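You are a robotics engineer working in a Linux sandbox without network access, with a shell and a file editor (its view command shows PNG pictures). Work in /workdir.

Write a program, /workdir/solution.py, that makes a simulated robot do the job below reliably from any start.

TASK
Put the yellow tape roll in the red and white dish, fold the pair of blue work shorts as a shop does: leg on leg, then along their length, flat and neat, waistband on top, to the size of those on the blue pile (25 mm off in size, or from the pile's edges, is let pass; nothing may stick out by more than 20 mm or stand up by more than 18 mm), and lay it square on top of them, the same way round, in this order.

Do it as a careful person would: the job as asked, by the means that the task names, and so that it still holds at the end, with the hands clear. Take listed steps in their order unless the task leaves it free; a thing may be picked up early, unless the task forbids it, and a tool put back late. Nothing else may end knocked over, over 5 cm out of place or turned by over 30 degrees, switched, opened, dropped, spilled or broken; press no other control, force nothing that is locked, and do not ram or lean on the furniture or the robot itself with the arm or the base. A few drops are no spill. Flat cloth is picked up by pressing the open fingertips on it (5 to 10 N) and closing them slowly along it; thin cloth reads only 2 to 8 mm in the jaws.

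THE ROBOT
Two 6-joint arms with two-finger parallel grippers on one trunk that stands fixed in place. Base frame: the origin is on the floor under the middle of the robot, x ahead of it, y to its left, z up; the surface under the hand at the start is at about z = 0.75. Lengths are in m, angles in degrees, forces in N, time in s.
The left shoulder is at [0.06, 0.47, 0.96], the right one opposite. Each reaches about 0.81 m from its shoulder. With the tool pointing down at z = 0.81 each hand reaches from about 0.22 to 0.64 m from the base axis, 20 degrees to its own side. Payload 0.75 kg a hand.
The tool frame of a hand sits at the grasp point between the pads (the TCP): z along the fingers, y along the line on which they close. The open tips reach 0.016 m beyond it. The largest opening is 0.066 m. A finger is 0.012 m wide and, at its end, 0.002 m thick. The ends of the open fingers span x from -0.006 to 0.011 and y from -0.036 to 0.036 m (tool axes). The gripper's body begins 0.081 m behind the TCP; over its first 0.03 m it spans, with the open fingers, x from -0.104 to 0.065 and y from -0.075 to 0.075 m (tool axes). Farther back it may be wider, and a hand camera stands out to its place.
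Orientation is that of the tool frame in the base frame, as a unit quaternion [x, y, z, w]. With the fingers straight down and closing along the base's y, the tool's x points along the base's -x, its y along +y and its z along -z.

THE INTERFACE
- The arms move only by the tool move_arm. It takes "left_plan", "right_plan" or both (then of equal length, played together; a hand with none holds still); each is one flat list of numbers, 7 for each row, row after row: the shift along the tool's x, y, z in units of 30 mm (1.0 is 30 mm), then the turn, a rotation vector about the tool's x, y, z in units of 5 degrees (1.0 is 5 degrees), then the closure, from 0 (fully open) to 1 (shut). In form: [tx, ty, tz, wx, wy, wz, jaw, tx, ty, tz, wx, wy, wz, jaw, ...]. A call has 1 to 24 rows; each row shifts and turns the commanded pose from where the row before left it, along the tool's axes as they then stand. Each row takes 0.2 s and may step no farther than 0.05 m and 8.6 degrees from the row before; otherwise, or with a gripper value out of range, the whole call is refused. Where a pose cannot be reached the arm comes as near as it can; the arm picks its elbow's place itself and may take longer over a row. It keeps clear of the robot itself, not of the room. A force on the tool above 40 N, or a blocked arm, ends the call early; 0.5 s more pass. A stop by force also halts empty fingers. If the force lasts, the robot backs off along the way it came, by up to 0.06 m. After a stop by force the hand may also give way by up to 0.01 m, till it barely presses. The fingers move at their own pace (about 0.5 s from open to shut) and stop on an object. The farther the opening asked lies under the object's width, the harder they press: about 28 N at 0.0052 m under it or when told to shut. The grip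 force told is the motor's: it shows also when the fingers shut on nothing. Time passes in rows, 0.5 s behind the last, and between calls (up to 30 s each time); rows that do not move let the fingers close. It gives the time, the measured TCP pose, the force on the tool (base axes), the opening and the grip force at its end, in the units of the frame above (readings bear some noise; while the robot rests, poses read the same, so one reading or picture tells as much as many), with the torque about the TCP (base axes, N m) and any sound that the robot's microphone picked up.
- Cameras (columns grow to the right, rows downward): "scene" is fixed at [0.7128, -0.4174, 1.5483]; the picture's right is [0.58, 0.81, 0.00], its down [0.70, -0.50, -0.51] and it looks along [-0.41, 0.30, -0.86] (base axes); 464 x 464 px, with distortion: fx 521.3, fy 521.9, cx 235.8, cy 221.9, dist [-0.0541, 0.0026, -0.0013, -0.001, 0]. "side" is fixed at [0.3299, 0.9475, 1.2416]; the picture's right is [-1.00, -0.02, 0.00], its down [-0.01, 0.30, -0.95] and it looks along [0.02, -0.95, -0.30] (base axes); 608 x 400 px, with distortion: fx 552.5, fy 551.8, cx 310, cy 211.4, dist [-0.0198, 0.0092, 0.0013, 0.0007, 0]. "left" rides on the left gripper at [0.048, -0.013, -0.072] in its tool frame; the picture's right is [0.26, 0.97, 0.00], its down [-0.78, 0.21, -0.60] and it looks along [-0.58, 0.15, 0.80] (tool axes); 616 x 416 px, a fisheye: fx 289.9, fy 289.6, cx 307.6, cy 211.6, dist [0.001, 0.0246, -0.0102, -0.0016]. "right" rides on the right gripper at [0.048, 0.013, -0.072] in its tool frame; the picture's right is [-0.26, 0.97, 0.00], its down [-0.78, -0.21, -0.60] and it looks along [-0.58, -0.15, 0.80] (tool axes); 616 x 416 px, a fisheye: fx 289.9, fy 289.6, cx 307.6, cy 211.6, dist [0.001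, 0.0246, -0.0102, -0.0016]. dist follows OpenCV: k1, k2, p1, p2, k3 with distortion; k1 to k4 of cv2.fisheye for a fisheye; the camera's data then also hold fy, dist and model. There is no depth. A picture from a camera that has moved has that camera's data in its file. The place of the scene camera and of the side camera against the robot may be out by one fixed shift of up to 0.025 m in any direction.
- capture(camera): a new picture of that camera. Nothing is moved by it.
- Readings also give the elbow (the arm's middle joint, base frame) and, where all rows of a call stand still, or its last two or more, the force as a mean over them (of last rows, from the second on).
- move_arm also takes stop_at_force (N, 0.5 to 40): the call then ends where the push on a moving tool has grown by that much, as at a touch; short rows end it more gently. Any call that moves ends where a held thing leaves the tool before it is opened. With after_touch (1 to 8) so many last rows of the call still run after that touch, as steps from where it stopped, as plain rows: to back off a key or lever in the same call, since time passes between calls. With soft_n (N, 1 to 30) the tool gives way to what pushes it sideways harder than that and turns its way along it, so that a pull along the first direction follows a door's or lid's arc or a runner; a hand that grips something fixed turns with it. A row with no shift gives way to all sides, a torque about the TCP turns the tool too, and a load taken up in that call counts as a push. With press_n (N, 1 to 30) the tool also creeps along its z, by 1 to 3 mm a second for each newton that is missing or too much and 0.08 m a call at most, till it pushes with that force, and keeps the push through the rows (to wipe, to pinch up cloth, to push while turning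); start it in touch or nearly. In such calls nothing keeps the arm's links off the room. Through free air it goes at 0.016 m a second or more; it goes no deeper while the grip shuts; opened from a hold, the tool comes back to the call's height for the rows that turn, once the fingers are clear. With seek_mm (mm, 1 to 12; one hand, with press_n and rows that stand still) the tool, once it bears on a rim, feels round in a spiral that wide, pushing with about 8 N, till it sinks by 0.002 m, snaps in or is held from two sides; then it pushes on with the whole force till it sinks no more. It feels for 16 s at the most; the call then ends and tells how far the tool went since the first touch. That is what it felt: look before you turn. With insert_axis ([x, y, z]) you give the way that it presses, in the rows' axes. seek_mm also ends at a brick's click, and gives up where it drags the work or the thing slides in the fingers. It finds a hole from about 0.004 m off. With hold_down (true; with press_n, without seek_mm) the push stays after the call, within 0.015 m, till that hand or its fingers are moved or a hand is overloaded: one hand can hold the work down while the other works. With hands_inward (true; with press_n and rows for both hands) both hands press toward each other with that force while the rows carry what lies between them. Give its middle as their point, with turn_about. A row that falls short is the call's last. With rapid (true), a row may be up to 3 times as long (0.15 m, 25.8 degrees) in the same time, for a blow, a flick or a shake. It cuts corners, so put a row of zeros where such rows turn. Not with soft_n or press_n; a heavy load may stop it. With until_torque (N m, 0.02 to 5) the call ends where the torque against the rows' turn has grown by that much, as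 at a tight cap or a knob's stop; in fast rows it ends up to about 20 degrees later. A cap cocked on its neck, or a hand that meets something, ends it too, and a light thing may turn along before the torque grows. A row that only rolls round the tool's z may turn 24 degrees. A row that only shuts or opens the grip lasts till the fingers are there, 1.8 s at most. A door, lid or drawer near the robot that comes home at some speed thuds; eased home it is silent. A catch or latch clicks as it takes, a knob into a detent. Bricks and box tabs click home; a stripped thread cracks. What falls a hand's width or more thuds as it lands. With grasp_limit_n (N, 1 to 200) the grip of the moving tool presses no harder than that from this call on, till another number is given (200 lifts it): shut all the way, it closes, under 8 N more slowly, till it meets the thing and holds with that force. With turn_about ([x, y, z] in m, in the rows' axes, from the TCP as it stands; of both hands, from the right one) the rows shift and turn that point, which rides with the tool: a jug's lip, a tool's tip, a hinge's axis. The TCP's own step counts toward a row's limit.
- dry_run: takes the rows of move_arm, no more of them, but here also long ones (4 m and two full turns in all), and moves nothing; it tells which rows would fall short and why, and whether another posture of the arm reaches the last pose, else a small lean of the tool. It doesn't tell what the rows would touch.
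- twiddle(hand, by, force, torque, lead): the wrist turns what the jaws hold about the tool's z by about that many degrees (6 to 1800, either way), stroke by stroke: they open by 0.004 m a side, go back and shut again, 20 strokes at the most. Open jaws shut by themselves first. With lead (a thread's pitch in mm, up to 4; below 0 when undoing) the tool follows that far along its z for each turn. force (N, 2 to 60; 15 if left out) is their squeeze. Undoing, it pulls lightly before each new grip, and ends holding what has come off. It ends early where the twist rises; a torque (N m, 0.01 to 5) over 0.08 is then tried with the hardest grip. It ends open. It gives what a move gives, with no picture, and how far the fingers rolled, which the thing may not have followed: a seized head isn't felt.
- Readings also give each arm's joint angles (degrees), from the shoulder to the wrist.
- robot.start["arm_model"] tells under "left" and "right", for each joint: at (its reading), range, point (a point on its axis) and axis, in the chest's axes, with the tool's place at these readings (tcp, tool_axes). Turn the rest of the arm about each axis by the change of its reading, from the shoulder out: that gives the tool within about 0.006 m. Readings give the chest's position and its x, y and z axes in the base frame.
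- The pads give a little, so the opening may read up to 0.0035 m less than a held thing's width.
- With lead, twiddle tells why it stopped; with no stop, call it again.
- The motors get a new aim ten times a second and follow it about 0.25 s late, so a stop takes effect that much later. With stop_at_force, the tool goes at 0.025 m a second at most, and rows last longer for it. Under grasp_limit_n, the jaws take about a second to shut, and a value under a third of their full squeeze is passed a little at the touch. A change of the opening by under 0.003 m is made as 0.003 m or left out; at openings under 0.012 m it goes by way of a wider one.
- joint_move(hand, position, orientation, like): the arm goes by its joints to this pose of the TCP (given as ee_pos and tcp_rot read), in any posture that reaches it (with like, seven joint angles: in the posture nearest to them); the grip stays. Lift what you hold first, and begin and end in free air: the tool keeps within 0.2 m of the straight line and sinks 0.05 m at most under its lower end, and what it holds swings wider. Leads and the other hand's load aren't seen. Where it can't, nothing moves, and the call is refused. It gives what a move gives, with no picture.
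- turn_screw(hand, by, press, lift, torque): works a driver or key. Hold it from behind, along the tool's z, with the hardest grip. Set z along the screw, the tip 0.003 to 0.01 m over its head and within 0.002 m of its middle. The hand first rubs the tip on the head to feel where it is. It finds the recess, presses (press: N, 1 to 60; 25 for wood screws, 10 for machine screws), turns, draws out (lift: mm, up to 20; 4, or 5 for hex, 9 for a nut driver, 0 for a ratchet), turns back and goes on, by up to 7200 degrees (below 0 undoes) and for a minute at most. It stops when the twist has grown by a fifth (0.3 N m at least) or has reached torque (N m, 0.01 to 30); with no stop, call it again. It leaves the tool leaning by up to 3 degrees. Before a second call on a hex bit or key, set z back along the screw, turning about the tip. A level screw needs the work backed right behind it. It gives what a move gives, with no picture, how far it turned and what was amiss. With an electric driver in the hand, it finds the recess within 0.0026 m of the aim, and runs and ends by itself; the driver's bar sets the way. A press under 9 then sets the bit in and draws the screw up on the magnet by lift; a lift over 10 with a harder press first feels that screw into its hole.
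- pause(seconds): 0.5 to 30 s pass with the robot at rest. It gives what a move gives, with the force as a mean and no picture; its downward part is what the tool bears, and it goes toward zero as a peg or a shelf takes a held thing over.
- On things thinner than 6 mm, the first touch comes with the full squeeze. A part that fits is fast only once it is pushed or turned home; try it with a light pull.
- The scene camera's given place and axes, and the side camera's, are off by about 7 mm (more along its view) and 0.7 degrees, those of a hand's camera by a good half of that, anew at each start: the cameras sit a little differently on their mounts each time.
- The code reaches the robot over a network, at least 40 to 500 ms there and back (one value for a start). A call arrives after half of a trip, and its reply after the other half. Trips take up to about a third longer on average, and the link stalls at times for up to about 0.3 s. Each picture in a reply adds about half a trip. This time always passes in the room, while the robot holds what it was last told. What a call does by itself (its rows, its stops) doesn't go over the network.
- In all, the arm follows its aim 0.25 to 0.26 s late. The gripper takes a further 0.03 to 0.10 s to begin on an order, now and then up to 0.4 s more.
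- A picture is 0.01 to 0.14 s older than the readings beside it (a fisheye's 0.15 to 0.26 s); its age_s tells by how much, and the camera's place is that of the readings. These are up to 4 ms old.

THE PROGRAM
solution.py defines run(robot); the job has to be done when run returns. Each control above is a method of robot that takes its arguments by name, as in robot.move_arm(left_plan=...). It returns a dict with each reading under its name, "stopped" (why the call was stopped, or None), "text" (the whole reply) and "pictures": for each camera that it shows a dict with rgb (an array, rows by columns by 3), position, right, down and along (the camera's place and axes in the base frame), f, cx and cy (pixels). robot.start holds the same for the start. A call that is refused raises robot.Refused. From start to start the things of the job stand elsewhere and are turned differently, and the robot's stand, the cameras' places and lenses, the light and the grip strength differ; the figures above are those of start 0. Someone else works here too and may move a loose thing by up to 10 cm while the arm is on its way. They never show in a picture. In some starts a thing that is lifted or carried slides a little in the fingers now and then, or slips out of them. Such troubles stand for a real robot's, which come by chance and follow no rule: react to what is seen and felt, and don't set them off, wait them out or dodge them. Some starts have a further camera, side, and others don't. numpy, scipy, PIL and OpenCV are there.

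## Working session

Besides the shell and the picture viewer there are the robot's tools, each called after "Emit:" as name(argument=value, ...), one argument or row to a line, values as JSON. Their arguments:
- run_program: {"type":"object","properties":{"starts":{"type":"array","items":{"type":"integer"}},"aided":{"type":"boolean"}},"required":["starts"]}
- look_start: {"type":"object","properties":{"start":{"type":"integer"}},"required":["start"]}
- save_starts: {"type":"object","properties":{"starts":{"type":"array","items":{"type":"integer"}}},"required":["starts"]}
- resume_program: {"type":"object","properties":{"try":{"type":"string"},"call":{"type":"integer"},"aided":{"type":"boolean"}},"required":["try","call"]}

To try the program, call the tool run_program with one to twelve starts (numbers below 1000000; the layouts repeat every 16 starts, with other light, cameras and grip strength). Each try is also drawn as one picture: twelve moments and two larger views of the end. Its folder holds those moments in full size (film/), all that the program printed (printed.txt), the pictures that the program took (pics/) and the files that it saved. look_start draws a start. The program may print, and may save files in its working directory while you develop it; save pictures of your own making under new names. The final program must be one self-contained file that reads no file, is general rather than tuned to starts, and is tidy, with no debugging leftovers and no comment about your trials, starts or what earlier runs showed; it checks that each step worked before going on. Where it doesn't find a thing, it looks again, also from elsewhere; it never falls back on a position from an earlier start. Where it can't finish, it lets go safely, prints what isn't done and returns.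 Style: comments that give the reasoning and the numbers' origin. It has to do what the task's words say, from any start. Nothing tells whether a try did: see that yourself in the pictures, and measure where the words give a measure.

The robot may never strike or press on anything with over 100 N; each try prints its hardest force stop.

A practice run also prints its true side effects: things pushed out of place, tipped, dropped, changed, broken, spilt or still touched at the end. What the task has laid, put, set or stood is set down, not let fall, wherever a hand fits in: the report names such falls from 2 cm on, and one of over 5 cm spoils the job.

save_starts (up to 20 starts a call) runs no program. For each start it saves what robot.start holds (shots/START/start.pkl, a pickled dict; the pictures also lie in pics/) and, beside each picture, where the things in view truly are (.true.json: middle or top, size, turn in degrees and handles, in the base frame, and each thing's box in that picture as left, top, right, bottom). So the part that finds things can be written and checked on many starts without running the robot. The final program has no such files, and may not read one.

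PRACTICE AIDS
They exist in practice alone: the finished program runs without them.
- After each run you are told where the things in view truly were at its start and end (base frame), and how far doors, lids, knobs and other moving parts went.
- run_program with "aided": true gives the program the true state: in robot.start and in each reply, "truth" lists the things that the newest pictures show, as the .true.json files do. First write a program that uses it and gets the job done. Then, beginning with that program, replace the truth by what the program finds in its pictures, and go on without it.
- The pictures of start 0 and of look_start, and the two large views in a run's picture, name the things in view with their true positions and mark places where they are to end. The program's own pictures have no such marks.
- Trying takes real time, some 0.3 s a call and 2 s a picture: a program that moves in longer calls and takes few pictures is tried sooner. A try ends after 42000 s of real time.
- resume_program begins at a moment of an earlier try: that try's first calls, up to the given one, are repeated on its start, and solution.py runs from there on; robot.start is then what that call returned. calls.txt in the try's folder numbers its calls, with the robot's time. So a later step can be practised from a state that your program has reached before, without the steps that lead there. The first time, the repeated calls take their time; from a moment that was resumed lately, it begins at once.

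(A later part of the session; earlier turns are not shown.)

View /workdir/tmp/m.png

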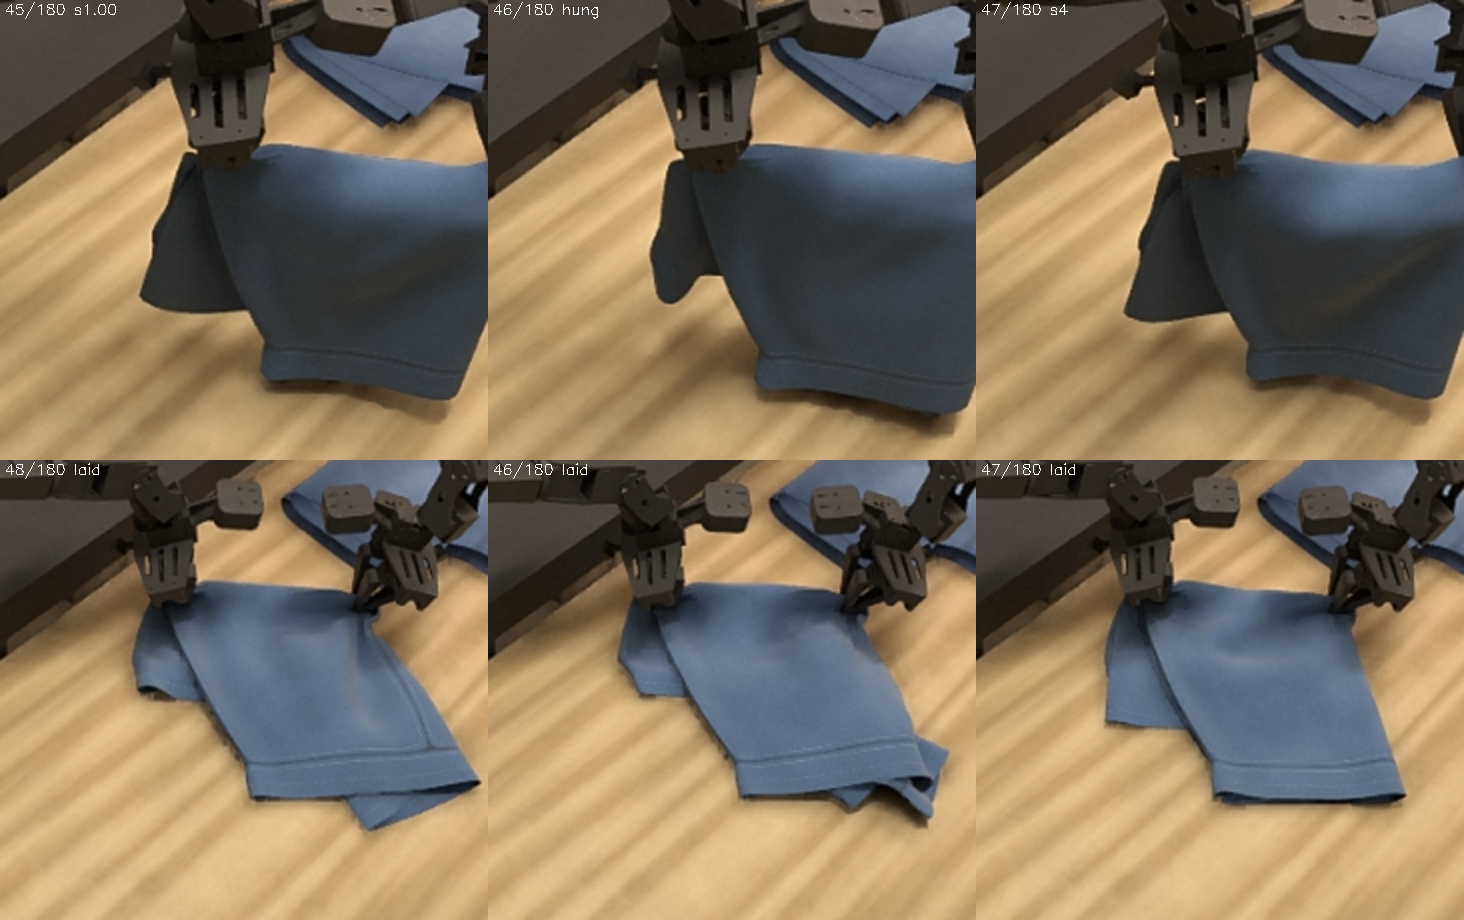

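```bash
cd /workdir; ls; wc -l src/*.py; cat src/e_fold.py
```

```text
dev
pics
runs
shots
solution.py
src
start0
tmp
  175 src/a_base.py
  277 src/b_vision.py
  233 src/c_arms.py
  138 src/d_tape.py
  274 src/e_fold.py
  110 src/f_pile.py
   33 src/g_run.py
 1240 total
# ---------------------------------------------------------------- leg on leg
# The left leg goes onto the right one, which gives the pile's way round. Cloth stays flat where it
# is pulled and rucks where it is pushed, so the shorts are first drawn round by their left side
# till both hands can reach the right side, where that has to be laid.

CLOTH = TABLE + 0.002
HEM_OPENING = 0.046
HEM_FINGER = np.array([0.016, -0.008])   # the outer finger's place in the hem's corner
HEM_CLOSING = -65                        # and the heading from it to the inner finger
SCOOP_LEAN, SCOOP_TOWARD = 52, -57
SCOOP_DEPTH, SCOOP_RETREAT = 0.024, 0.014
NECK_GOAL = np.array([0.41, 0.32])
SWEEP_RISE = 0.008
FACING = {'left': -90, 'right': 90}      # jaws along the seam, turned so that no wrist meets its stop


def holds_cloth(arms, hands, least=0.0008):
    return all(arms.holds(hand, least) for hand in hands)


def check_grips(arms, hands):
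    if not holds_cloth(arms, hands):
        raise Failed('the shorts slipped out of the fingers')


def find_corner(arms, hand, shape, guess, viewpoint):
    """Measure a corner from close by with the hand that is to take it."""
    for height in (0.0, 0.05, 0.1):
        position, axes = viewpoint(guess)
        arms.move({hand: [reaching(hand, position + height * UP, axes)]}, openings={hand: OPEN})
        views = [arms.look(hand)]
        corner, seen = fit_shape(views, shape, search_shape(views, shape, guess, 0.04, 20), first=0.015)
        if seen > 0.6 * shape.lengths.sum():
            return corner
    raise Failed('a corner of the shorts is not to be seen')


def draw_hem_in(arms, shorts):
    """Slide the left hem toward the middle, into the right hand's reach; say where its corner may be."""
    way = [tips_at(shorts.at(u, v, CLOTH), tool(shorts.angle + yaw))
           for u, v, yaw in ((0.049, 0.242, -90), (0.06, 0.13, -80), (0.095, 0.024, -68))]
    arms.approach({'left': way[0]}, 0.053)
    arms.touch({'left': way[0]}, 4)
    arms.move({'left': way[1:]}, speed=0.12, press_n=4)
    arms.move({'left': [raised(way[-1], 0.1)]})
    return Frame(shorts.to_base((0.006, 0.078)), shorts.angle + 33)


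def scoop_pose(corner, inside):
    """The hand leaning sideways, its lower fingertip on the table `inside` of the waist's side."""
    toward = corner.angle + SCOOP_TOWARD
    return tips_at(corner.at(-0.026, -inside, TABLE), tool(toward + 90, SCOOP_LEAN, toward), OPEN / 2 + 0.001)


def take_waist(arms, corner):
    """Slide one finger under the waist's corner; a pinch would leave a lasting crease in the band.

    Gives the place of the grip in the shorts' frame.
    """
    for attempt in range(3):
        corner = find_corner(arms, 'left', WAIST_CORNER, corner, lambda at: raised(scoop_pose(at, -0.03), 0.09))
        depth = SCOOP_DEPTH + 0.006 * attempt
        start, end = scoop_pose(corner, -0.018), scoop_pose(corner, depth)
        push = dict(insert_axis=(-UP @ start[1]).tolist())
        arms.move({'left': [raised(start, 0.016)]})
        arms.touch({'left': start}, 3 + attempt, **push)
        # Friction on the table holds the soft arm back by some 12 mm.
        arms.move({'left': [scoop_pose(corner, depth + 0.012)]}, speed=0.05, press_n=3 + attempt, **push)
        inside = depth + (corner.to_own(end[0][:2]) - corner.to_own(arms.place('left')[:2]))[1]
        # Closing, the lower finger goes forward too and would ruck the band, so the hand gives way.
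        back = xyz(-SCOOP_RETREAT * (attempt == 0) * unit(corner.angle + SCOOP_TOWARD))
        arms.move({'left': [(arms.place('left') + back, end[1])]}, openings={'left': 0.0}, touching=True)
        arms.clamp(['left'])
        arms.lift(['left'], 0.03)
        if holds_cloth(arms, ['left']):
            return np.array([LENGTH - 0.02, WAIST - inside + 0.004])
        arms.move({'left': [raised(start, 0.03)]}, openings={'left': OPEN})
    raise Failed('the waist would not be picked up')


def hem_pose(corner):
    point = corner.at(*HEM_FINGER + HEM_OPENING / 2 * unit(HEM_CLOSING), CLOTH)
    yaw = corner.angle + HEM_CLOSING + 90
    # It leans only about the line on which the jaws close, so that both fingers bear alike.
    return tips_at(point, reaching('right', point + TIP * UP, tool(yaw), yaw)[1])


def take_hem(arms, corner):
    """Pinch the hem's corner; give the place of the grip in the shorts' frame."""
    for attempt in range(3):
        corner = find_corner(arms, 'right', HEM_CORNER, corner, lambda at: raised(hem_pose(at), 0.1))
        poses = {'right': hem_pose(corner)}
        arms.approach(poses, HEM_OPENING)
        arms.touch(poses, 7 + attempt)
        arms.pinch(poses, 7 + attempt, 2)
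        arms.lift(['right'], 0.03)
        if holds_cloth(arms, ['right']):
            # The leg hangs from where the inner finger came down.
            return (0, HEM) + HEM_FINGER + HEM_OPENING * unit(HEM_CLOSING)
        arms.grip({'right': HEM_OPENING})
    raise Failed('the hem would not be picked up')


def flap_point(shorts, grip, angle, tautness=1.0, base=0.77):
    """Where a grip on the left half is when that stands at an angle from the table."""
    across, height = tautness * grip[1] * unit(angle)
    return shorts.at(grip[0], across, base + height)


def draw_round(arms, shorts, grips):
    """Lift the left half and draw the waist to the left; the right half swings after it. Give its frame."""
    neck = shorts.to_base((LENGTH, 0))
    hem_yaw = heading_of(-arms.pose('right')[1][:, 0])
    arms.move({'right': [reaching('right', xyz(arms.place('right'), 0.86), tool(hem_yaw))]}, speed=0.16)
    ways = {hand: [] for hand in HANDS}
    for share in (0.1, 0.25, 0.5, 0.75, 1.0):
        step = share * (NECK_GOAL - neck)
        # The right half trails from the neck along a line 29 degrees off the middle seam.
        angle = trailing(shorts.angle + 29, step, 0.42) - 29
        moved = Frame(neck + step - LENGTH * unit(angle), angle)
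        toward = angle + SCOOP_TOWARD - 18 * share
        ways['left'].append((flap_point(moved, grips['left'], 32), tool(toward + 90, SCOOP_LEAN + (22 - SCOOP_LEAN) * share, toward)))
        ways['right'].append(reaching('right', flap_point(moved, grips['right'], 60 + 25 * share, 0.95),
                                      tool(hem_yaw + 15 * share)))
    arms.move(ways, speed=0.16)
    check_grips(arms, HANDS)
    # The slack in the lifted half leaves the other one 10 mm and 2 degrees short of that. The right
    # arm may hide most of its outline, but any piece of it that shows improves on this reckoning.
    reckoned = Frame(moved.to_base((-0.008, 0.006)), moved.angle - 2)
    return fit_shape([arms.look('scene')], LOWER_HALF, reckoned, slack=(0.015, 2.5))[0]


def lay_flap(arms, shorts, grips):
    """Take the left half over the middle seam, a little slack, and lay it on the right one."""
    ways = {hand: [] for hand in HANDS}
    for angle, tautness, base in ((95, 0.9, 0.77), (130, 0.88, 0.77), (160, 0.93, 0.77), (180, 1.01, 0.79)):
        left, right = (flap_point(shorts, grips[hand], angle, tautness, base) for hand in HANDS)
        # The waist's edge has to end up pointing outward, so that hand leans back as far as it can.
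        leans = [tool(shorts.angle, lean, shorts.angle + 90) for lean in range(min(25, angle - 90), -1, -1)]
        upright = reaching('left', left, tool(shorts.angle))[1]
        ways['left'].append((left, next((axes for axes in leans if in_reach('left', left, axes)), upright)))
        ways['right'].append(reaching('right', right, tool(shorts.angle - (90 + HEM_CLOSING) * (angle / 90 - 1))))
    arms.move(ways, speed=0.16)
    check_grips(arms, HANDS)
    arms.settle({hand: ways[hand][-1] for hand in HANDS}, 0.007)
    arms.grip({'left': 0.026, 'right': HEM_OPENING})
    clear = left + xyz(0.045 * unit(shorts.angle - 90), 0.004)
    arms.move({'left': [reaching('left', clear + height * UP, tool(shorts.angle)) for height in (0, 0.07)],
               'right': [raised(ways['right'][-1], height) for height in (0.03, 0.07)]}, speed=0.15)


def stroke_outward(arms, shorts, stations):
    """Brush outward just over the cloth; that unrolls an edge which stayed turned up, and drags nothing."""
    def pose(hand, inside, height):
        u = stations[hand]
        return reaching(hand, shorts.at(u, inside - np.interp(u, *SIDE.T), height), tool(shorts.angle + FACING[hand]))

    starts = {hand: pose(hand, 0.15, CLOTH + TIP + 0.003) for hand in stations}
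    arms.approach(starts, 0.04)
    arms.touch(starts, 2)
    heights = {hand: arms.place(hand)[2] + SWEEP_RISE for hand in stations}
    for inside in (0.15, 0.115, 0.075, 0.035, -0.005):
        arms.move({hand: [pose(hand, inside, heights[hand])] for hand in stations}, speed=0.12)
    arms.move({hand: [pose(hand, 0.015, heights[hand] + 0.06)] for hand in stations})


def find_strip(arms, guess):
    for height in (1.05, 1.12):
        arms.move({hand: [reaching(hand, guess.at(u, v, height), tool(guess.angle + FACING[hand]))]
                   for hand, u, v in (('left', 0.36, -0.03), ('right', 0.04, -0.26))}, openings=dict.fromkeys(HANDS, OPEN))
        views = [arms.look(camera) for camera in HANDS + ('scene',)]
        strip, seen = fit_shape(views, STRIP, search_shape(views, STRIP, guess, 0.06, 10))
        if seen > 0.7:
            return strip
    raise Failed('the legs do not lie on each other')


def fold_leg_on_leg(arms, shorts):
    hem_corner = draw_hem_in(arms, shorts)
    # The slide draws the waist's corner some 20 mm toward the hem.
    grips = {'left': take_waist(arms, Frame(shorts.to_base((LENGTH - 0.02, WAIST)), shorts.angle + 5)),
             'right': take_hem(arms, hem_corner)}
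    shorts = draw_round(arms, shorts, grips)
    lay_flap(arms, shorts, grips)
    stroke_outward(arms, shorts, {'left': 0.31, 'right': 0.05})
    arms.move({'left': [PILE_VIEW]}, openings={'left': OPEN})   # out of the other hand's way
    stroke_outward(arms, shorts, {'right': 0.17})
    return shorts


# ---------------------------------------------------------------- along their length
# Both hands pinch the line of the fold and lift it till both ends hang. Laid down backward, the
# legs go under and the waistband lies on top.

# The grips' u and v. A fold at u = 0.202 leaves the waist half as long as the pile. Its bend takes up
# 3 mm more, and the end that is let go first rolls on by another 9 mm.
FOLD_GRIPS = {'left': (0.205, -0.04), 'right': (0.214, -0.25)}
FOUR_SHEETS = 0.0055              # doubled in the jaws they read 6 mm or more, two of them under 5
LAID = Frame((0.46, 0.31), -48)   # as near to the pile as the right hand can lay it
LAY_DOWN = ((0.27, 1.04), (0.22, 0.99), (0.15, 0.94), (0.025, 0.815), (0.0, 0.795))   # u and z of the grips


def fold_axes(hand, angle):
    """The jaws across the fold. The hands face each other and lean apart, which leaves 40 mm between them."""
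    return tool(angle + FACING[hand], 12)


def fold_poses(frame, u, height):
    return {hand: reaching(hand, frame.at(u, v, height), fold_axes(hand, frame.angle)) for hand, (_, v) in FOLD_GRIPS.items()}


def press_on_fold(arms, poses, force):
    """Bear on the strip with open fingers, and level the first of these hands if it needs that.

    A finger that bears alone on the legs' side gathers the cloth badly, most of all by the crotch,
    where their edges lie loose. That shows as some 0.3 N m about the tool's x, and a turn of
    2 degrees lowers the other finger by 2 mm.
    """
    hand, (position, axes) = next(iter(poses.items()))
    sense = -np.sign(FACING[hand])
    arms.approach(poses, OPEN)
    free = arms.torque(hand)[0]
    arms.touch(poses, force)
    for turn in (2, 3.5):
        if sense * (arms.torque(hand)[0] - free) < 0.15:
            return
        arms.touch({hand: (position, axes @ rotation(np.radians([sense * turn, 0, 0])))}, force)


def pinch_fold(arms, strip):
    points = {hand: strip.at(*grip, CLOTH + 0.003) for hand, grip in FOLD_GRIPS.items()}
    # A pressing hand creeps away from its shoulder by about 6 mm.
    poses = {hand: tips_at(point + xyz(0.006 * unit(heading_of(SHOULDER[hand] - point))), fold_axes(hand, strip.angle))
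             for hand, point in points.items()}
    for force in (8, 10, 12):
        press_on_fold(arms, poses, force)
        arms.pinch(poses, force, 3)
        arms.lift(poses, 0.03)
        poses = {hand: pose for hand, pose in poses.items() if not holds_cloth(arms, [hand], FOUR_SHEETS)}
        if not poses:
            return
        if force < 12:   # spread the top sheet again, or the next pinch would gather it twice over
            arms.touch(poses, force)
            arms.grip(dict.fromkeys(poses, OPEN), 3, press_n=force)
    check_grips(arms, HANDS)


def check_fold(arms):
    """The waistband has to lie flat on top; give the frame of that top half."""
    for spot in ((0.42, -0.10, 1.05), (0.34, -0.16, 1.1)):
        arms.move({'right': [reaching('right', spot, tool(90))]}, openings={'right': OPEN})
        views = [arms.look('right'), arms.look('scene')]
        top, seen = fit_shape(views, BAND_CORNER, search_shape(views, BAND_CORNER, LAID, 0.06, 15))
        if seen > 0.13:
            return top
    raise Failed('the second fold did not come to lie flat')


def fold_along_length(arms, strip):
    """Ends with the left hand still holding the corner where the two folds meet; gives the top half's frame."""
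    pinch_fold(arms, strip)
    top = LAY_DOWN[0][1]
    lifted, hung = strip.to_base((0.29, 0)), LAID.to_base((LAY_DOWN[0][0], 0))
    arms.move({hand: [pose] for hand, pose in fold_poses(strip, 0.245, 0.92).items()}, speed=0.18)
    stages = [fold_poses(Frame(lifted + share * (hung - lifted), strip.angle + share * (LAID.angle - strip.angle)), 0, top)
              for share in np.linspace(0, 1, 5)]
    arms.move({hand: [stage[hand] for stage in stages] for hand in HANDS}, speed=0.18)
    stages = [fold_poses(LAID, u, height) for u, height in LAY_DOWN[1:]]
    arms.move({hand: [stage[hand] for stage in stages] for hand in HANDS}, speed=0.16)
    check_grips(arms, HANDS)
    arms.grip({'right': 0.033})
    arms.move({'right': [fold_poses(LAID, u, height)['right'] for u, height in ((-0.01, 0.835), (0.03, 0.93))]})
    return check_fold(arms)
```

```bash
cd /workdir; cat dev/g9.py; cat dev/build.sh; cat src/g_run.py
```

```text
def _body(robot):
    robot.start = dict(robot.start, pictures={})
    arms = Arms(robot); arms.strength = 26
    strip = Frame((0.1345, -0.0666), 51.1)
    for h, p, t in (('left', (0.3684, 0.2035, 1.0454), (-0.0015, -0.0227, -0.0126)), ('right', (0.3461, -0.1947, 1.0572), (-0.0801, -0.079, 0.0472))):
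        arms.twists[h] = [(np.array(p), np.array(t), np.radians([0.7] * 3))]
        arms.opening[h] = 0.0; arms.lead[h] = 1.0
    def see(tag, *cams):
        print(tag, 'w', [round(1000 * arms.width(h), 1) for h in HANDS], 'g', [round(arms.reading[h + '_grip_force']) for h in HANDS], 'gap %.0f' % (1000 * np.linalg.norm(arms.place('left') - arms.place('right'))),
              'z', [round(arms.place(h)[2], 3) for h in HANDS], 'lean', [round(np.degrees(np.arccos(-arms.pose(h)[1][2, 2]))) for h in HANDS])
        snap(arms, tag, *cams)
    print('uv', [np.round(1000 * strip.to_own(arms.place(h)[:2])) for h in HANDS])
    VARIANT(arms, strip, see)
def _steps(arms, strip, see):
    see('lifted', 'left', 'right', 'scene')
    lifted, hung = strip.to_base((0.29, 0)), LAID.to_base((LAY_DOWN[0][0], 0))
    arms.move({hand: [pose] for hand, pose in fold_poses(strip, 0.245, 0.92).items()}, speed=0.18); see('920', 'right', 'scene')
    for share in np.linspace(0, 1, 5):
        stage = fold_poses(Frame(lifted + share * (hung - lifted), strip.angle + share * (LAID.angle - strip.angle)), 0, 1.04)
        arms.move({hand: [stage[hand]] for hand in HANDS}, speed=0.18); see('s%.2f' % share, *(('scene',) if share in (0, 1) else ()))
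def _whole(arms, strip, see):
    lifted, hung = strip.to_base((0.29, 0)), LAID.to_base((LAY_DOWN[0][0], 0))
    arms.move({hand: [pose] for hand, pose in fold_poses(strip, 0.245, 0.92).items()}, speed=0.18); see('920')
    stages = [fold_poses(Frame(lifted + share * (hung - lifted), strip.angle + share * (LAID.angle - strip.angle)), 0, 1.04) for share in np.linspace(0, 1, 5)]
    arms.move({hand: [stage[hand] for stage in stages] for hand in HANDS}, speed=0.18); see('hung', 'scene')
    stages = [fold_poses(LAID, u, height) for u, height in LAY_DOWN[1:]]
    arms.move({hand: [stage[hand] for stage in stages] for hand in HANDS}, speed=0.16); see('laid', 'scene')
VARIANT = _whole
run = _wrap_run(_body)
def _poses(frame, u, height, slack):
    return {hand: reaching(hand, frame.at(u, v + s * slack / 2, height), fold_axes(hand, frame.angle)) for (hand, (_, v)), s in zip(FOLD_GRIPS.items(), (-1, 1))}
def _var(arms, strip, see):
    lifted, hung = strip.to_base((U0, 0)), LAID.to_base((LAY_DOWN[0][0], 0))
    arms.move({hand: [pose] for hand, pose in _poses(strip, 0.245, 0.92, SLACK).items()}, speed=0.18); see('920')
    stages = [_poses(Frame(lifted + share * (hung - lifted), strip.angle + share * (LAID.angle - strip.angle)), 0, 1.04, SLACK) for share in np.linspace(0, 1, 5)]
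    for a, b in PARTS:
        arms.move({hand: [stage[hand] for stage in stages[a:b]] for hand in HANDS}, speed=SPEED); see('s%d' % (b - 1), 'scene')
        print('   hems', _T['pair of blue work shorts']['own_corners'][:2])
    if LAY:
        stages = [_poses(LAID, u, height, SLACK * k) for (u, height), k in zip(LAY_DOWN[1:], (1, 1, 0.5, 0))]
        arms.move({hand: [stage[hand] for stage in stages] for hand in HANDS}, speed=0.16); see('laid', 'scene')
        o = _T['pair of blue work shorts']; print('   laid', np.round(1000 * LAID.to_own([q[:2] for q in o['own_corners'] + [o['neck']]])).astype(int).tolist())
VARIANT = _var
U0, SLACK, SPEED, PARTS, LAY = 0.29, 0.0, 0.18, ((0, 2), (2, 5)), False
#!/bin/bash
# build.sh [variant file]: final program, or practice build with the hook and a variant
cd /workdir
for f in src/*.py; do cat $f; echo; done | cat -s > /tmp/_s.py
python - <<P
import re
s=''.join(open(f).read().rstrip('\n')+'\n\n\n' for f in sorted(__import__('glob').glob('src/*.py'))).rstrip('\n')+'\n'
if '$1': s+=open('dev/hook.py').read()+open('$1').read()
open('solution.py','w').write(s)
P
# ---------------------------------------------------------------- the job

def let_go(arms):
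    """Set down whatever is held and take the hands clear."""
    for hand in HANDS:
        if arms.holds(hand):
            low = reaching(hand, xyz(arms.place(hand), TAPE_GRIP + TIP), arms.pose(hand)[1])
            arms.move({hand: [low]}, touching=True, stop_at_force=15)
            arms.grip({hand: 0.033})
    for hand in HANDS:
        arms.lift([hand], max(0.0, 0.95 - arms.place(hand)[2]))


def run(robot):
    arms = Arms(robot)
    to_do = ['putting the tape roll in the dish', 'folding the shorts leg on leg',
             'folding them along their length', 'laying them square on the pile']
    try:
        survey(arms, PILE_VIEW[0], (0.38, -0.36, 1.1))
        put_tape_in_dish(arms)
        to_do.pop(0)
        shorts = fold_leg_on_leg(arms, survey(arms, (0.4, 0.22, 1.1), (0.4, -0.22, 1.1)))
        pile = find_pile(arms)
        strip = find_strip(arms, shorts)
        to_do.pop(0)
        top = fold_along_length(arms, strip)
        to_do.pop(0)
        lay_on_pile(arms, pile, top)
    except (Failed, robot.Refused) as trouble:
        print(f'Not done: {"; ".join(to_do)}. Reason: {trouble}.')
        let_go(arms)
    else:
        print('The tape roll is in the dish and the shorts lie folded on the pile.')
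```

```bash
cd /workdir; cat src/f_pile.py; cat src/c_arms.py
```

```text
# ---------------------------------------------------------------- onto the pile
# Only the left hand gets to the pile. Hanging from one hand the shorts would fall into pleats, so
# they are drawn there by their lifted corner and steered like a trailer.

MIDDLE = np.array([0.131, -0.155])   # of the folded shorts' weight, in their frame
TOW_GRIP = np.array([0.027, -0.036])   # the left hand's place in that frame; the jaws hold the first 22 mm upright
# The hand comes in right over the pile's waist corner, so that this meets the cloth where it is lifted.
ENTRY = np.array([0.308, -0.222])
LAST_LEG = 0.07
SET_HEIGHT = PILE_TOP + 0.04
# The grip's height by the way that is left. The legs sag under the top half, and the pile's waist
# corner, 0.3 m before the end, would catch in them; so they are lifted well over it.
TOW_HEIGHTS = np.array([(0, SET_HEIGHT), (0.07, 0.855), (0.12, 0.855), (0.19, 0.915), (0.32, 0.915), (0.4, 0.855)])
# Where the cloth stands highest: along the cross fold and at both ends of the waistband. Each pat
# has its u and v, its yaw, its opening and the thickness of the cloth there, pressed flat.
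PATS = ((0.022, -0.05, 0, 0.06, 0.005), (0.018, -0.045, 0, 0.026, 0.005), (0.018, -0.14, 0, 0.06, 0.005),
        (0.018, -0.235, 0, 0.06, 0.004), (0.016, -0.235, 0, 0.026, 0.004),
        (0.248, -0.182, -90, 0.026, 0.0), (0.255, -0.032, 0, 0.04, 0.0))


def tow_pose(place, angle, height):
    """The hand turns with the shorts, but stays 15 degrees short of its wrist's stop at 175."""
    yaw = max(angle - 90, heading_of(place[:2] - SHOULDER['left'][:2]) - 160)
    return reaching('left', xyz(place, height), tool(yaw))


def tow_plan(start, pile, grip, skew):
    """The hand's poses on a way that ends square on the pile.

    It has three straight legs. On the long second one the shorts swing into line whatever went
    before, and the heading of the short last one is chosen to leave them square.
    """
    axis, length = heading_of(TOW_GRIP - MIDDLE), np.linalg.norm(TOW_GRIP - MIDDLE)

    def headings(places):
        angles = [LAID.angle]
        for step in np.diff(places, axis=0):
            angles.append(trailing(angles[-1] + axis, step, length) - axis)
        return angles

    entry, end = pile.to_base([ENTRY, grip])
    # A skew fold turns the top half alone, which is half of the shorts.
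    square = pile.angle - skew / 2
    knees = [end - LAST_LEG * unit(pile.angle + heading) for heading in np.arange(105, 165, 0.5)]
    knee = min(knees, key=lambda knee: abs(wrap(headings([start, entry, knee, end])[-1] - square)))
    places = np.vstack([np.linspace(start, entry, 7)[:-1], np.linspace(entry, knee, 12)[:-1], np.linspace(knee, end, 4)])
    to_go = np.r_[np.cumsum(np.linalg.norm(np.diff(places[::-1], axis=0), axis=1))[::-1], 0]
    return [tow_pose(*step) for step in zip(places, headings(places), np.interp(to_go, *TOW_HEIGHTS.T))]


def follow_pile(arms, pile):
    """Look at the pile's corner just ahead of the hand; from so near, its u is sure to 3 mm."""
    views = [arms.look('left')]
    corner, seen = fit_shape(views, PILE_CORNER, search_shape(views, PILE_CORNER, pile, 0.05, 4), (0.03, 2), 0.012)
    if seen < 0.12:
        return pile
    ahead = pile.to_own(corner.origin)[0]
    # More than the far look can err by means that the cloth has dragged the top pair. That turns
    # it too, so its middle has gone less far, and more along the hand's way, than its corner.
    dragged = max(0.0, -ahead - 0.008)
    return Frame(pile.to_base((0.8 * ahead, 0.5 * dragged)), pile.angle)


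def draw_onto_pile(arms, pile, top):
    """Gives the pile's frame as it was last seen."""
    start = arms.place('left')[:2]
    # From the grip to the waistband it is 244 mm, give or take 20; both ends share that difference.
    longer = np.clip(FOLDED[:, 0].max() - top.to_own(start)[0] - 0.244, -0.02, 0.02)
    grip = TOW_GRIP - (0.6 * longer, 0)
    poses = tow_plan(start, pile, grip, top.angle - LAID.angle)
    # Over the pile it goes at a third of the speed, so that cloth which snags has time to slip off.
    for leg, speed in ((poses[:7], 0.15), (poses[7:-1], 0.05)):
        arms.move({'left': leg}, speed=speed)
        check_grips(arms, ['left'])
    pile = follow_pile(arms, pile)
    end = tow_pose(pile.to_base(grip), pile.angle, SET_HEIGHT)
    arms.move({'left': [end]}, speed=0.1)
    arms.settle({'left': end}, 0.003)
    arms.grip({'left': 0.033})
    arms.move({'left': [tow_pose(pile.to_base(grip + (back, 0)), pile.angle, SET_HEIGHT + rise)
                        for back, rise in ((-0.01, 0.045), (0.0, 0.065))]})
    return pile


def pat(arms, pile, u, v, yaw, opening, thickness):
    """Press the cloth down with both fingertips; stroking it would pull the layers apart."""
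    pose = reaching('left', *tips_at(pile.at(u, v, PILE_TOP + thickness), tool(pile.angle + yaw)))
    arms.move({'left': [raised(pose, 0.06)]}, openings={'left': opening})
    arms.move({'left': [raised(pose, 0.02), pose]}, speed=0.08, touching=True)
    arms.grip({'left': opening}, 2)
    arms.move({'left': [raised(pose, 0.06)]})


def check_pile(arms, pile):
    """Seen from above, the heap has to show the pile's outline and no cloth far outside it."""
    arms.move({'left': [(pile.at(0.14, -0.05, 1.1), tool(pile.angle - 90))]}, openings={'left': OPEN})
    view = arms.look('left')
    _, seen = fit_shape([view], HEAP, pile, slack=(0.01, 2))
    points = pile.to_own(Border(view, HEAP).points())
    points = points[np.linalg.norm(points - FOLDED.mean(0), axis=1) < 0.4]
    outside = [-cv2.pointPolygonTest(FOLDED.astype(np.float32), tuple(point), True) for point in points]
    if seen < 0.4 or np.percentile(outside, 97) > 0.03:   # 25 mm, and 5 for the measuring
        raise Failed('cloth shows beyond the edges of the pile')


def lay_on_pile(arms, pile, top):
    pile = draw_onto_pile(arms, pile, top)
    for where in PATS:
        pat(arms, pile, *where)
    check_pile(arms, pile)
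# ---------------------------------------------------------------- the arms

STICKING = np.radians(0.9)   # friction keeps the shoulder this far behind its aim
STICKING_TORQUE = 2.4        # N m, which is what that much lag presses with
CLOTH_GRIP = 24              # N, a little under the gripper's usual 28


def turn_between(start, end):
    """The rotation vector, in the first tool's axes, that leads to the second."""
    return Rotation.from_matrix(start.T @ end).as_rotvec()


def upper_arm_angle(hand, position, axes):
    wrist = position - WRIST * axes[:, 2] - SHOULDER[hand]
    distance = np.linalg.norm(wrist)
    return np.degrees(np.arcsin(wrist[2] / distance) + np.arccos(min(distance / 0.606, 1)))


def shoulder_lag(hand, position):
    """How far the TCP would rise if the shoulder rose by its lag."""
    offset = position - SHOULDER[hand]
    return STICKING * np.cross(xyz(unit(heading_of(offset) - 90)), offset)


class Arms:
    """Takes the hands to poses (position, axes) and takes pictures.

    A hand truly stands turned by several degrees from its reading, enough to lift one open finger
    8 mm off the table. Fits to the shorts measure that twist; all poses given here allow for it.
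    """

    def __init__(self, robot):
        self.robot = robot
        self.reading = robot.start
        self.aim = {hand: self.told(hand) for hand in HANDS}
        self.lead = dict.fromkeys(HANDS, 0.0)   # how many shoulder lags the command lies above the aim
        self.opening = dict.fromkeys(HANDS, OPEN)
        self.strength = 0.0                     # the hardest grip so far, which is that on the tape roll
        self.twists = {hand: [(SHOULDER[hand], np.zeros(3), np.radians([4.0, 4.0, 4.0]))] for hand in HANDS}
        self.mounts = {hand: [] for hand in HANDS}
        self.scene_error = (np.zeros(6), np.r_[np.radians([0.8] * 3), [0.015] * 3])
        for hand in HANDS:
            if hand in robot.start['pictures']:
                self.hand_view(hand, robot.start['pictures'][hand])

    def told(self, hand):
        return (np.array(self.reading[hand + '_ee_pos']),
                Rotation.from_quat(self.reading[hand + '_tcp_rot']).as_matrix())

    def twist(self, hand, position):
        """The twist expected at a place and its doubt; it drifts by some 4 degrees a metre."""
        weights = np.array([1 / (doubt ** 2 + np.radians(4 * np.linalg.norm(position - place)) ** 2)
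                            for place, _, doubt in self.twists[hand]])
        twist = (weights * [twist for _, twist, _ in self.twists[hand]]).sum(0) / weights.sum(0)
        return twist, np.hypot(weights.max(0) ** -0.5, np.radians(0.5))

    def pose(self, hand):
        position, axes = self.told(hand)
        return position, rotation(self.twist(hand, position)[0]) @ axes

    def place(self, hand):
        return self.told(hand)[0]

    def width(self, hand):
        return self.reading[hand + '_gripper_width']

    def torque(self, hand):
        """In the tool's axes."""
        return self.reading[hand + '_torque'] @ self.told(hand)[1]

    def holds(self, hand, least=0.0008):
        """Free fingers read under 0.3 N, and fingers shut on nothing no width."""
        return self.width(hand) > least and self.reading[hand + '_grip_force'] > 0.8

    def hand_view(self, hand, picture):
        pose, mounts = self.told(hand), self.mounts[hand]
        twist, doubt = self.twist(hand, pose[0])
        view = View(hand, picture, np.r_[twist, 0, 0, 0], np.r_[doubt, [0.003] * 3], pose, self.width(hand))
        if self.width(hand) > 0.06 and len(mounts) < 3:
            mount = mount_error(view, pose, self.width(hand))
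            mounts.extend([] if mount is None else [mount])
        if mounts:
            view.told += pose[1] @ np.median(mounts, 0)
        return view

    def look(self, camera):
        picture = self.robot.capture(camera=camera)['pictures'][camera]
        return self.hand_view(camera, picture) if camera in HANDS else View(camera, picture, *self.scene_error)

    def learn(self, view):
        """Keep what a fit has shown about a camera."""
        if view.camera in HANDS:
            self.twists[view.camera].append((view.pivot, view.error[:3], view.doubt[:3]))
        else:
            self.scene_error = (view.error, np.hypot(view.doubt, np.r_[np.radians([0.1] * 3), [0.001] * 3]))

    def correct_aim(self, hand, share, turn_share=0.0):
        """Count the next rows from a share of the way to where the hand is, to make up for what it lacks."""
        (position, axes), (told, told_axes) = self.aim[hand], self.told(hand)
        self.aim[hand] = (position + share * (told - position),
                          axes @ rotation(turn_share * turn_between(axes, told_axes)))

    def send(self, rows, **options):
        """Play the rows. If a stop or a row out of reach ends that early, give that row's index."""
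        for first in range(0, len(next(iter(rows.values()))), 24):
            plans = {hand + '_plan': np.ravel(own[first:first + 24]).tolist() for hand, own in rows.items()}
            self.reading = self.robot.move_arm(**plans, **options)
            self.strength = max(self.strength, *(self.reading[hand + '_grip_force'] for hand in HANDS))
            ending = self.reading['stopped'] or next((text for name, text in self.reading.items() if 'out of reach' in name), '')
            for hand in rows:
                if ending:
                    self.aim[hand] = self.told(hand)
                if self.reading['stopped']:   # the robot counts on from where it stopped
                    self.lead[hand] = 0.0
                elif 'press_n' in options:    # its command has crept on under the surface
                    self.correct_aim(hand, UP)
                    lever = np.linalg.norm((self.place(hand) - SHOULDER[hand])[:2])
                    self.lead[hand] = -1 - options['press_n'] * lever / STICKING_TORQUE
            if ending:
                row = re.search(r'row (\d+)', ending)
                return first + (int(row.group(1)) - 1 if row else 0)
        return None

    def step_to(self, hand, position, axes, pressing):
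        """Move the aim to a pose; give the shift, the turn and the axes that the command starts from."""
        axes = rotation(-self.twist(hand, position)[0]) @ axes
        start, start_axes = self.aim[hand]
        shift = position - start
        if pressing:
            shift[2] = 0
        else:
            rise = upper_arm_angle(hand, position, axes) - upper_arm_angle(hand, start, start_axes)
            lead = np.clip(np.clip(self.lead[hand], -1, 1) + rise / 0.4, -1, 1)
            shift += lead * shoulder_lag(hand, position) - self.lead[hand] * shoulder_lag(hand, start)
            self.lead[hand] = lead
        self.aim[hand] = (position, axes)
        return shift, turn_between(start_axes, axes), start_axes

    def by_way_of(self, stage):
        """The stage, after one halfway to it if a wrist would swing out of reach in between."""
        halfway = {hand: ((self.aim[hand][0] + position) / 2, axes @ rotation(turn_between(axes, self.aim[hand][1]) / 2))
                   for hand, (position, axes) in stage.items()}
        if all(in_reach(hand, *pose, REACH + 0.008) for hand, pose in halfway.items()):
            return [stage]
        return [{hand: reaching(hand, *pose) for hand, pose in halfway.items()}, stage]

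    def rows_to(self, stage, speed, pressing):
        steps = {hand: self.step_to(hand, *pose, pressing) for hand, pose in stage.items()}
        # A row takes 0.2 s and may turn by 8.6 degrees; its units are 30 mm and 5 degrees.
        count = int(np.ceil(max(max(np.linalg.norm(shift) / (0.2 * speed), np.degrees(np.linalg.norm(turn)) / 8.4, 1)
                                for shift, turn, _ in steps.values())))
        return [{hand: [*shift / count @ axes @ rotation(turn * row / count) / 0.03,
                        *np.degrees(turn) / count / 5, 1 - self.opening[hand] / OPEN]
                 for hand, (shift, turn, axes) in steps.items()} for row in range(count)]

    def move(self, ways, speed=0.24, openings=None, touching=False, **options):
        """Take hands through their lists of poses, in step. It ends early at a force, or if a grip is lost."""
        self.opening.update(openings or {})
        pressing = 'press_n' in options
        stages = [{hand: way[min(index, len(way) - 1)] for hand, way in ways.items()}
                  for index in range(max(map(len, ways.values())))]
        for attempt in range(1, 5):
            rows = [(index, row) for index, stage in enumerate(stages) for part in self.by_way_of(stage)
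                    for row in self.rows_to(part, speed, pressing)]
            last = self.send({hand: [row[hand] for _, row in rows] for hand in ways}, **options)
            if last is None:
                break
            stopped = self.reading['stopped']
            if stopped and not ('held thing' in stopped and all(self.holds(hand) for hand in ways if not self.opening[hand])):
                return
            if last == len(rows) - 1:
                return
            stages = stages[rows[last + 1][0]:]
            if not stopped and len(stages) > 1:   # a pose on the way may lean farther
                stages[0] = {hand: reaching(hand, *pose, reach=REACH - 0.01 * attempt) for hand, pose in stages[0].items()}
        if not (touching or pressing):
            for hand in ways:
                self.correct_aim(hand, 0.6, 0.15)

    def settle(self, poses, within=0.004):
        """Make up for what the hands still lack of these poses."""
        for _ in range(2):
            off = [hand for hand in poses if np.linalg.norm(self.place(hand) - poses[hand][0]) > within]
            if not off:
                return
            for hand in off:
                self.correct_aim(hand, 1.0)
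            self.move({hand: [poses[hand]] for hand in off})

    def grip(self, openings, rows=1, **options):
        """Change the openings in so many even steps, with the hands at rest."""
        plans = {hand: [[0] * 6 + [1 - step / OPEN] for step in np.linspace(self.opening[hand], opening, rows + 1)[1:]]
                 for hand, opening in openings.items()}
        self.opening.update(openings)
        return self.send(plans, **options)

    def shut(self, hands, rows=1, **options):
        """Shut the fingers; a call can end before they are there."""
        for _ in range(3):
            if self.grip(dict.fromkeys(hands, 0.0), rows, **options) is None and max(map(self.width, hands)) < 0.02:
                return
            rows = 1

    def clamp(self, hands):
        """Cloth gives way after the first touch and the grip goes slack, unless that is asked for by force.

        A force only counts if it is less than the fingers' full strength.
        """
        self.shut(hands, grasp_limit_n=min(CLOTH_GRIP, 0.8 * self.strength))

    def touch(self, poses, force, **options):
        """Come straight down on these poses and creep on till the fingertips bear with that force."""
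        self.settle({hand: raised(pose, 0.016) for hand, pose in poses.items()}, 0.005)
        self.move({hand: [pose] for hand, pose in poses.items()}, speed=0.12, touching=True)
        for _ in range(5):
            before = {hand: self.place(hand)[2] for hand in poses}
            self.grip({hand: self.opening[hand] for hand in poses}, 4, press_n=force, **options)
            # A joint that sticks in mid-air stands still too, so the height has to be right as well.
            if all(before[hand] - 0.004 < self.place(hand)[2] < poses[hand][0][2] + 0.009 for hand in poses):
                return

    def approach(self, poses, opening):
        self.move({hand: [raised(pose, 0.06), raised(pose, 0.016)] for hand, pose in poses.items()},
                  openings=dict.fromkeys(poses, opening))

    def pinch(self, hands, force, rows):
        """Gather the cloth that the open fingertips bear on into a ridge."""
        self.shut(hands, rows, press_n=force)
        self.clamp(hands)

    def lift(self, hands, height):
        self.move({hand: [reaching(hand, *raised(self.pose(hand), height))] for hand in hands}, speed=0.16)
```

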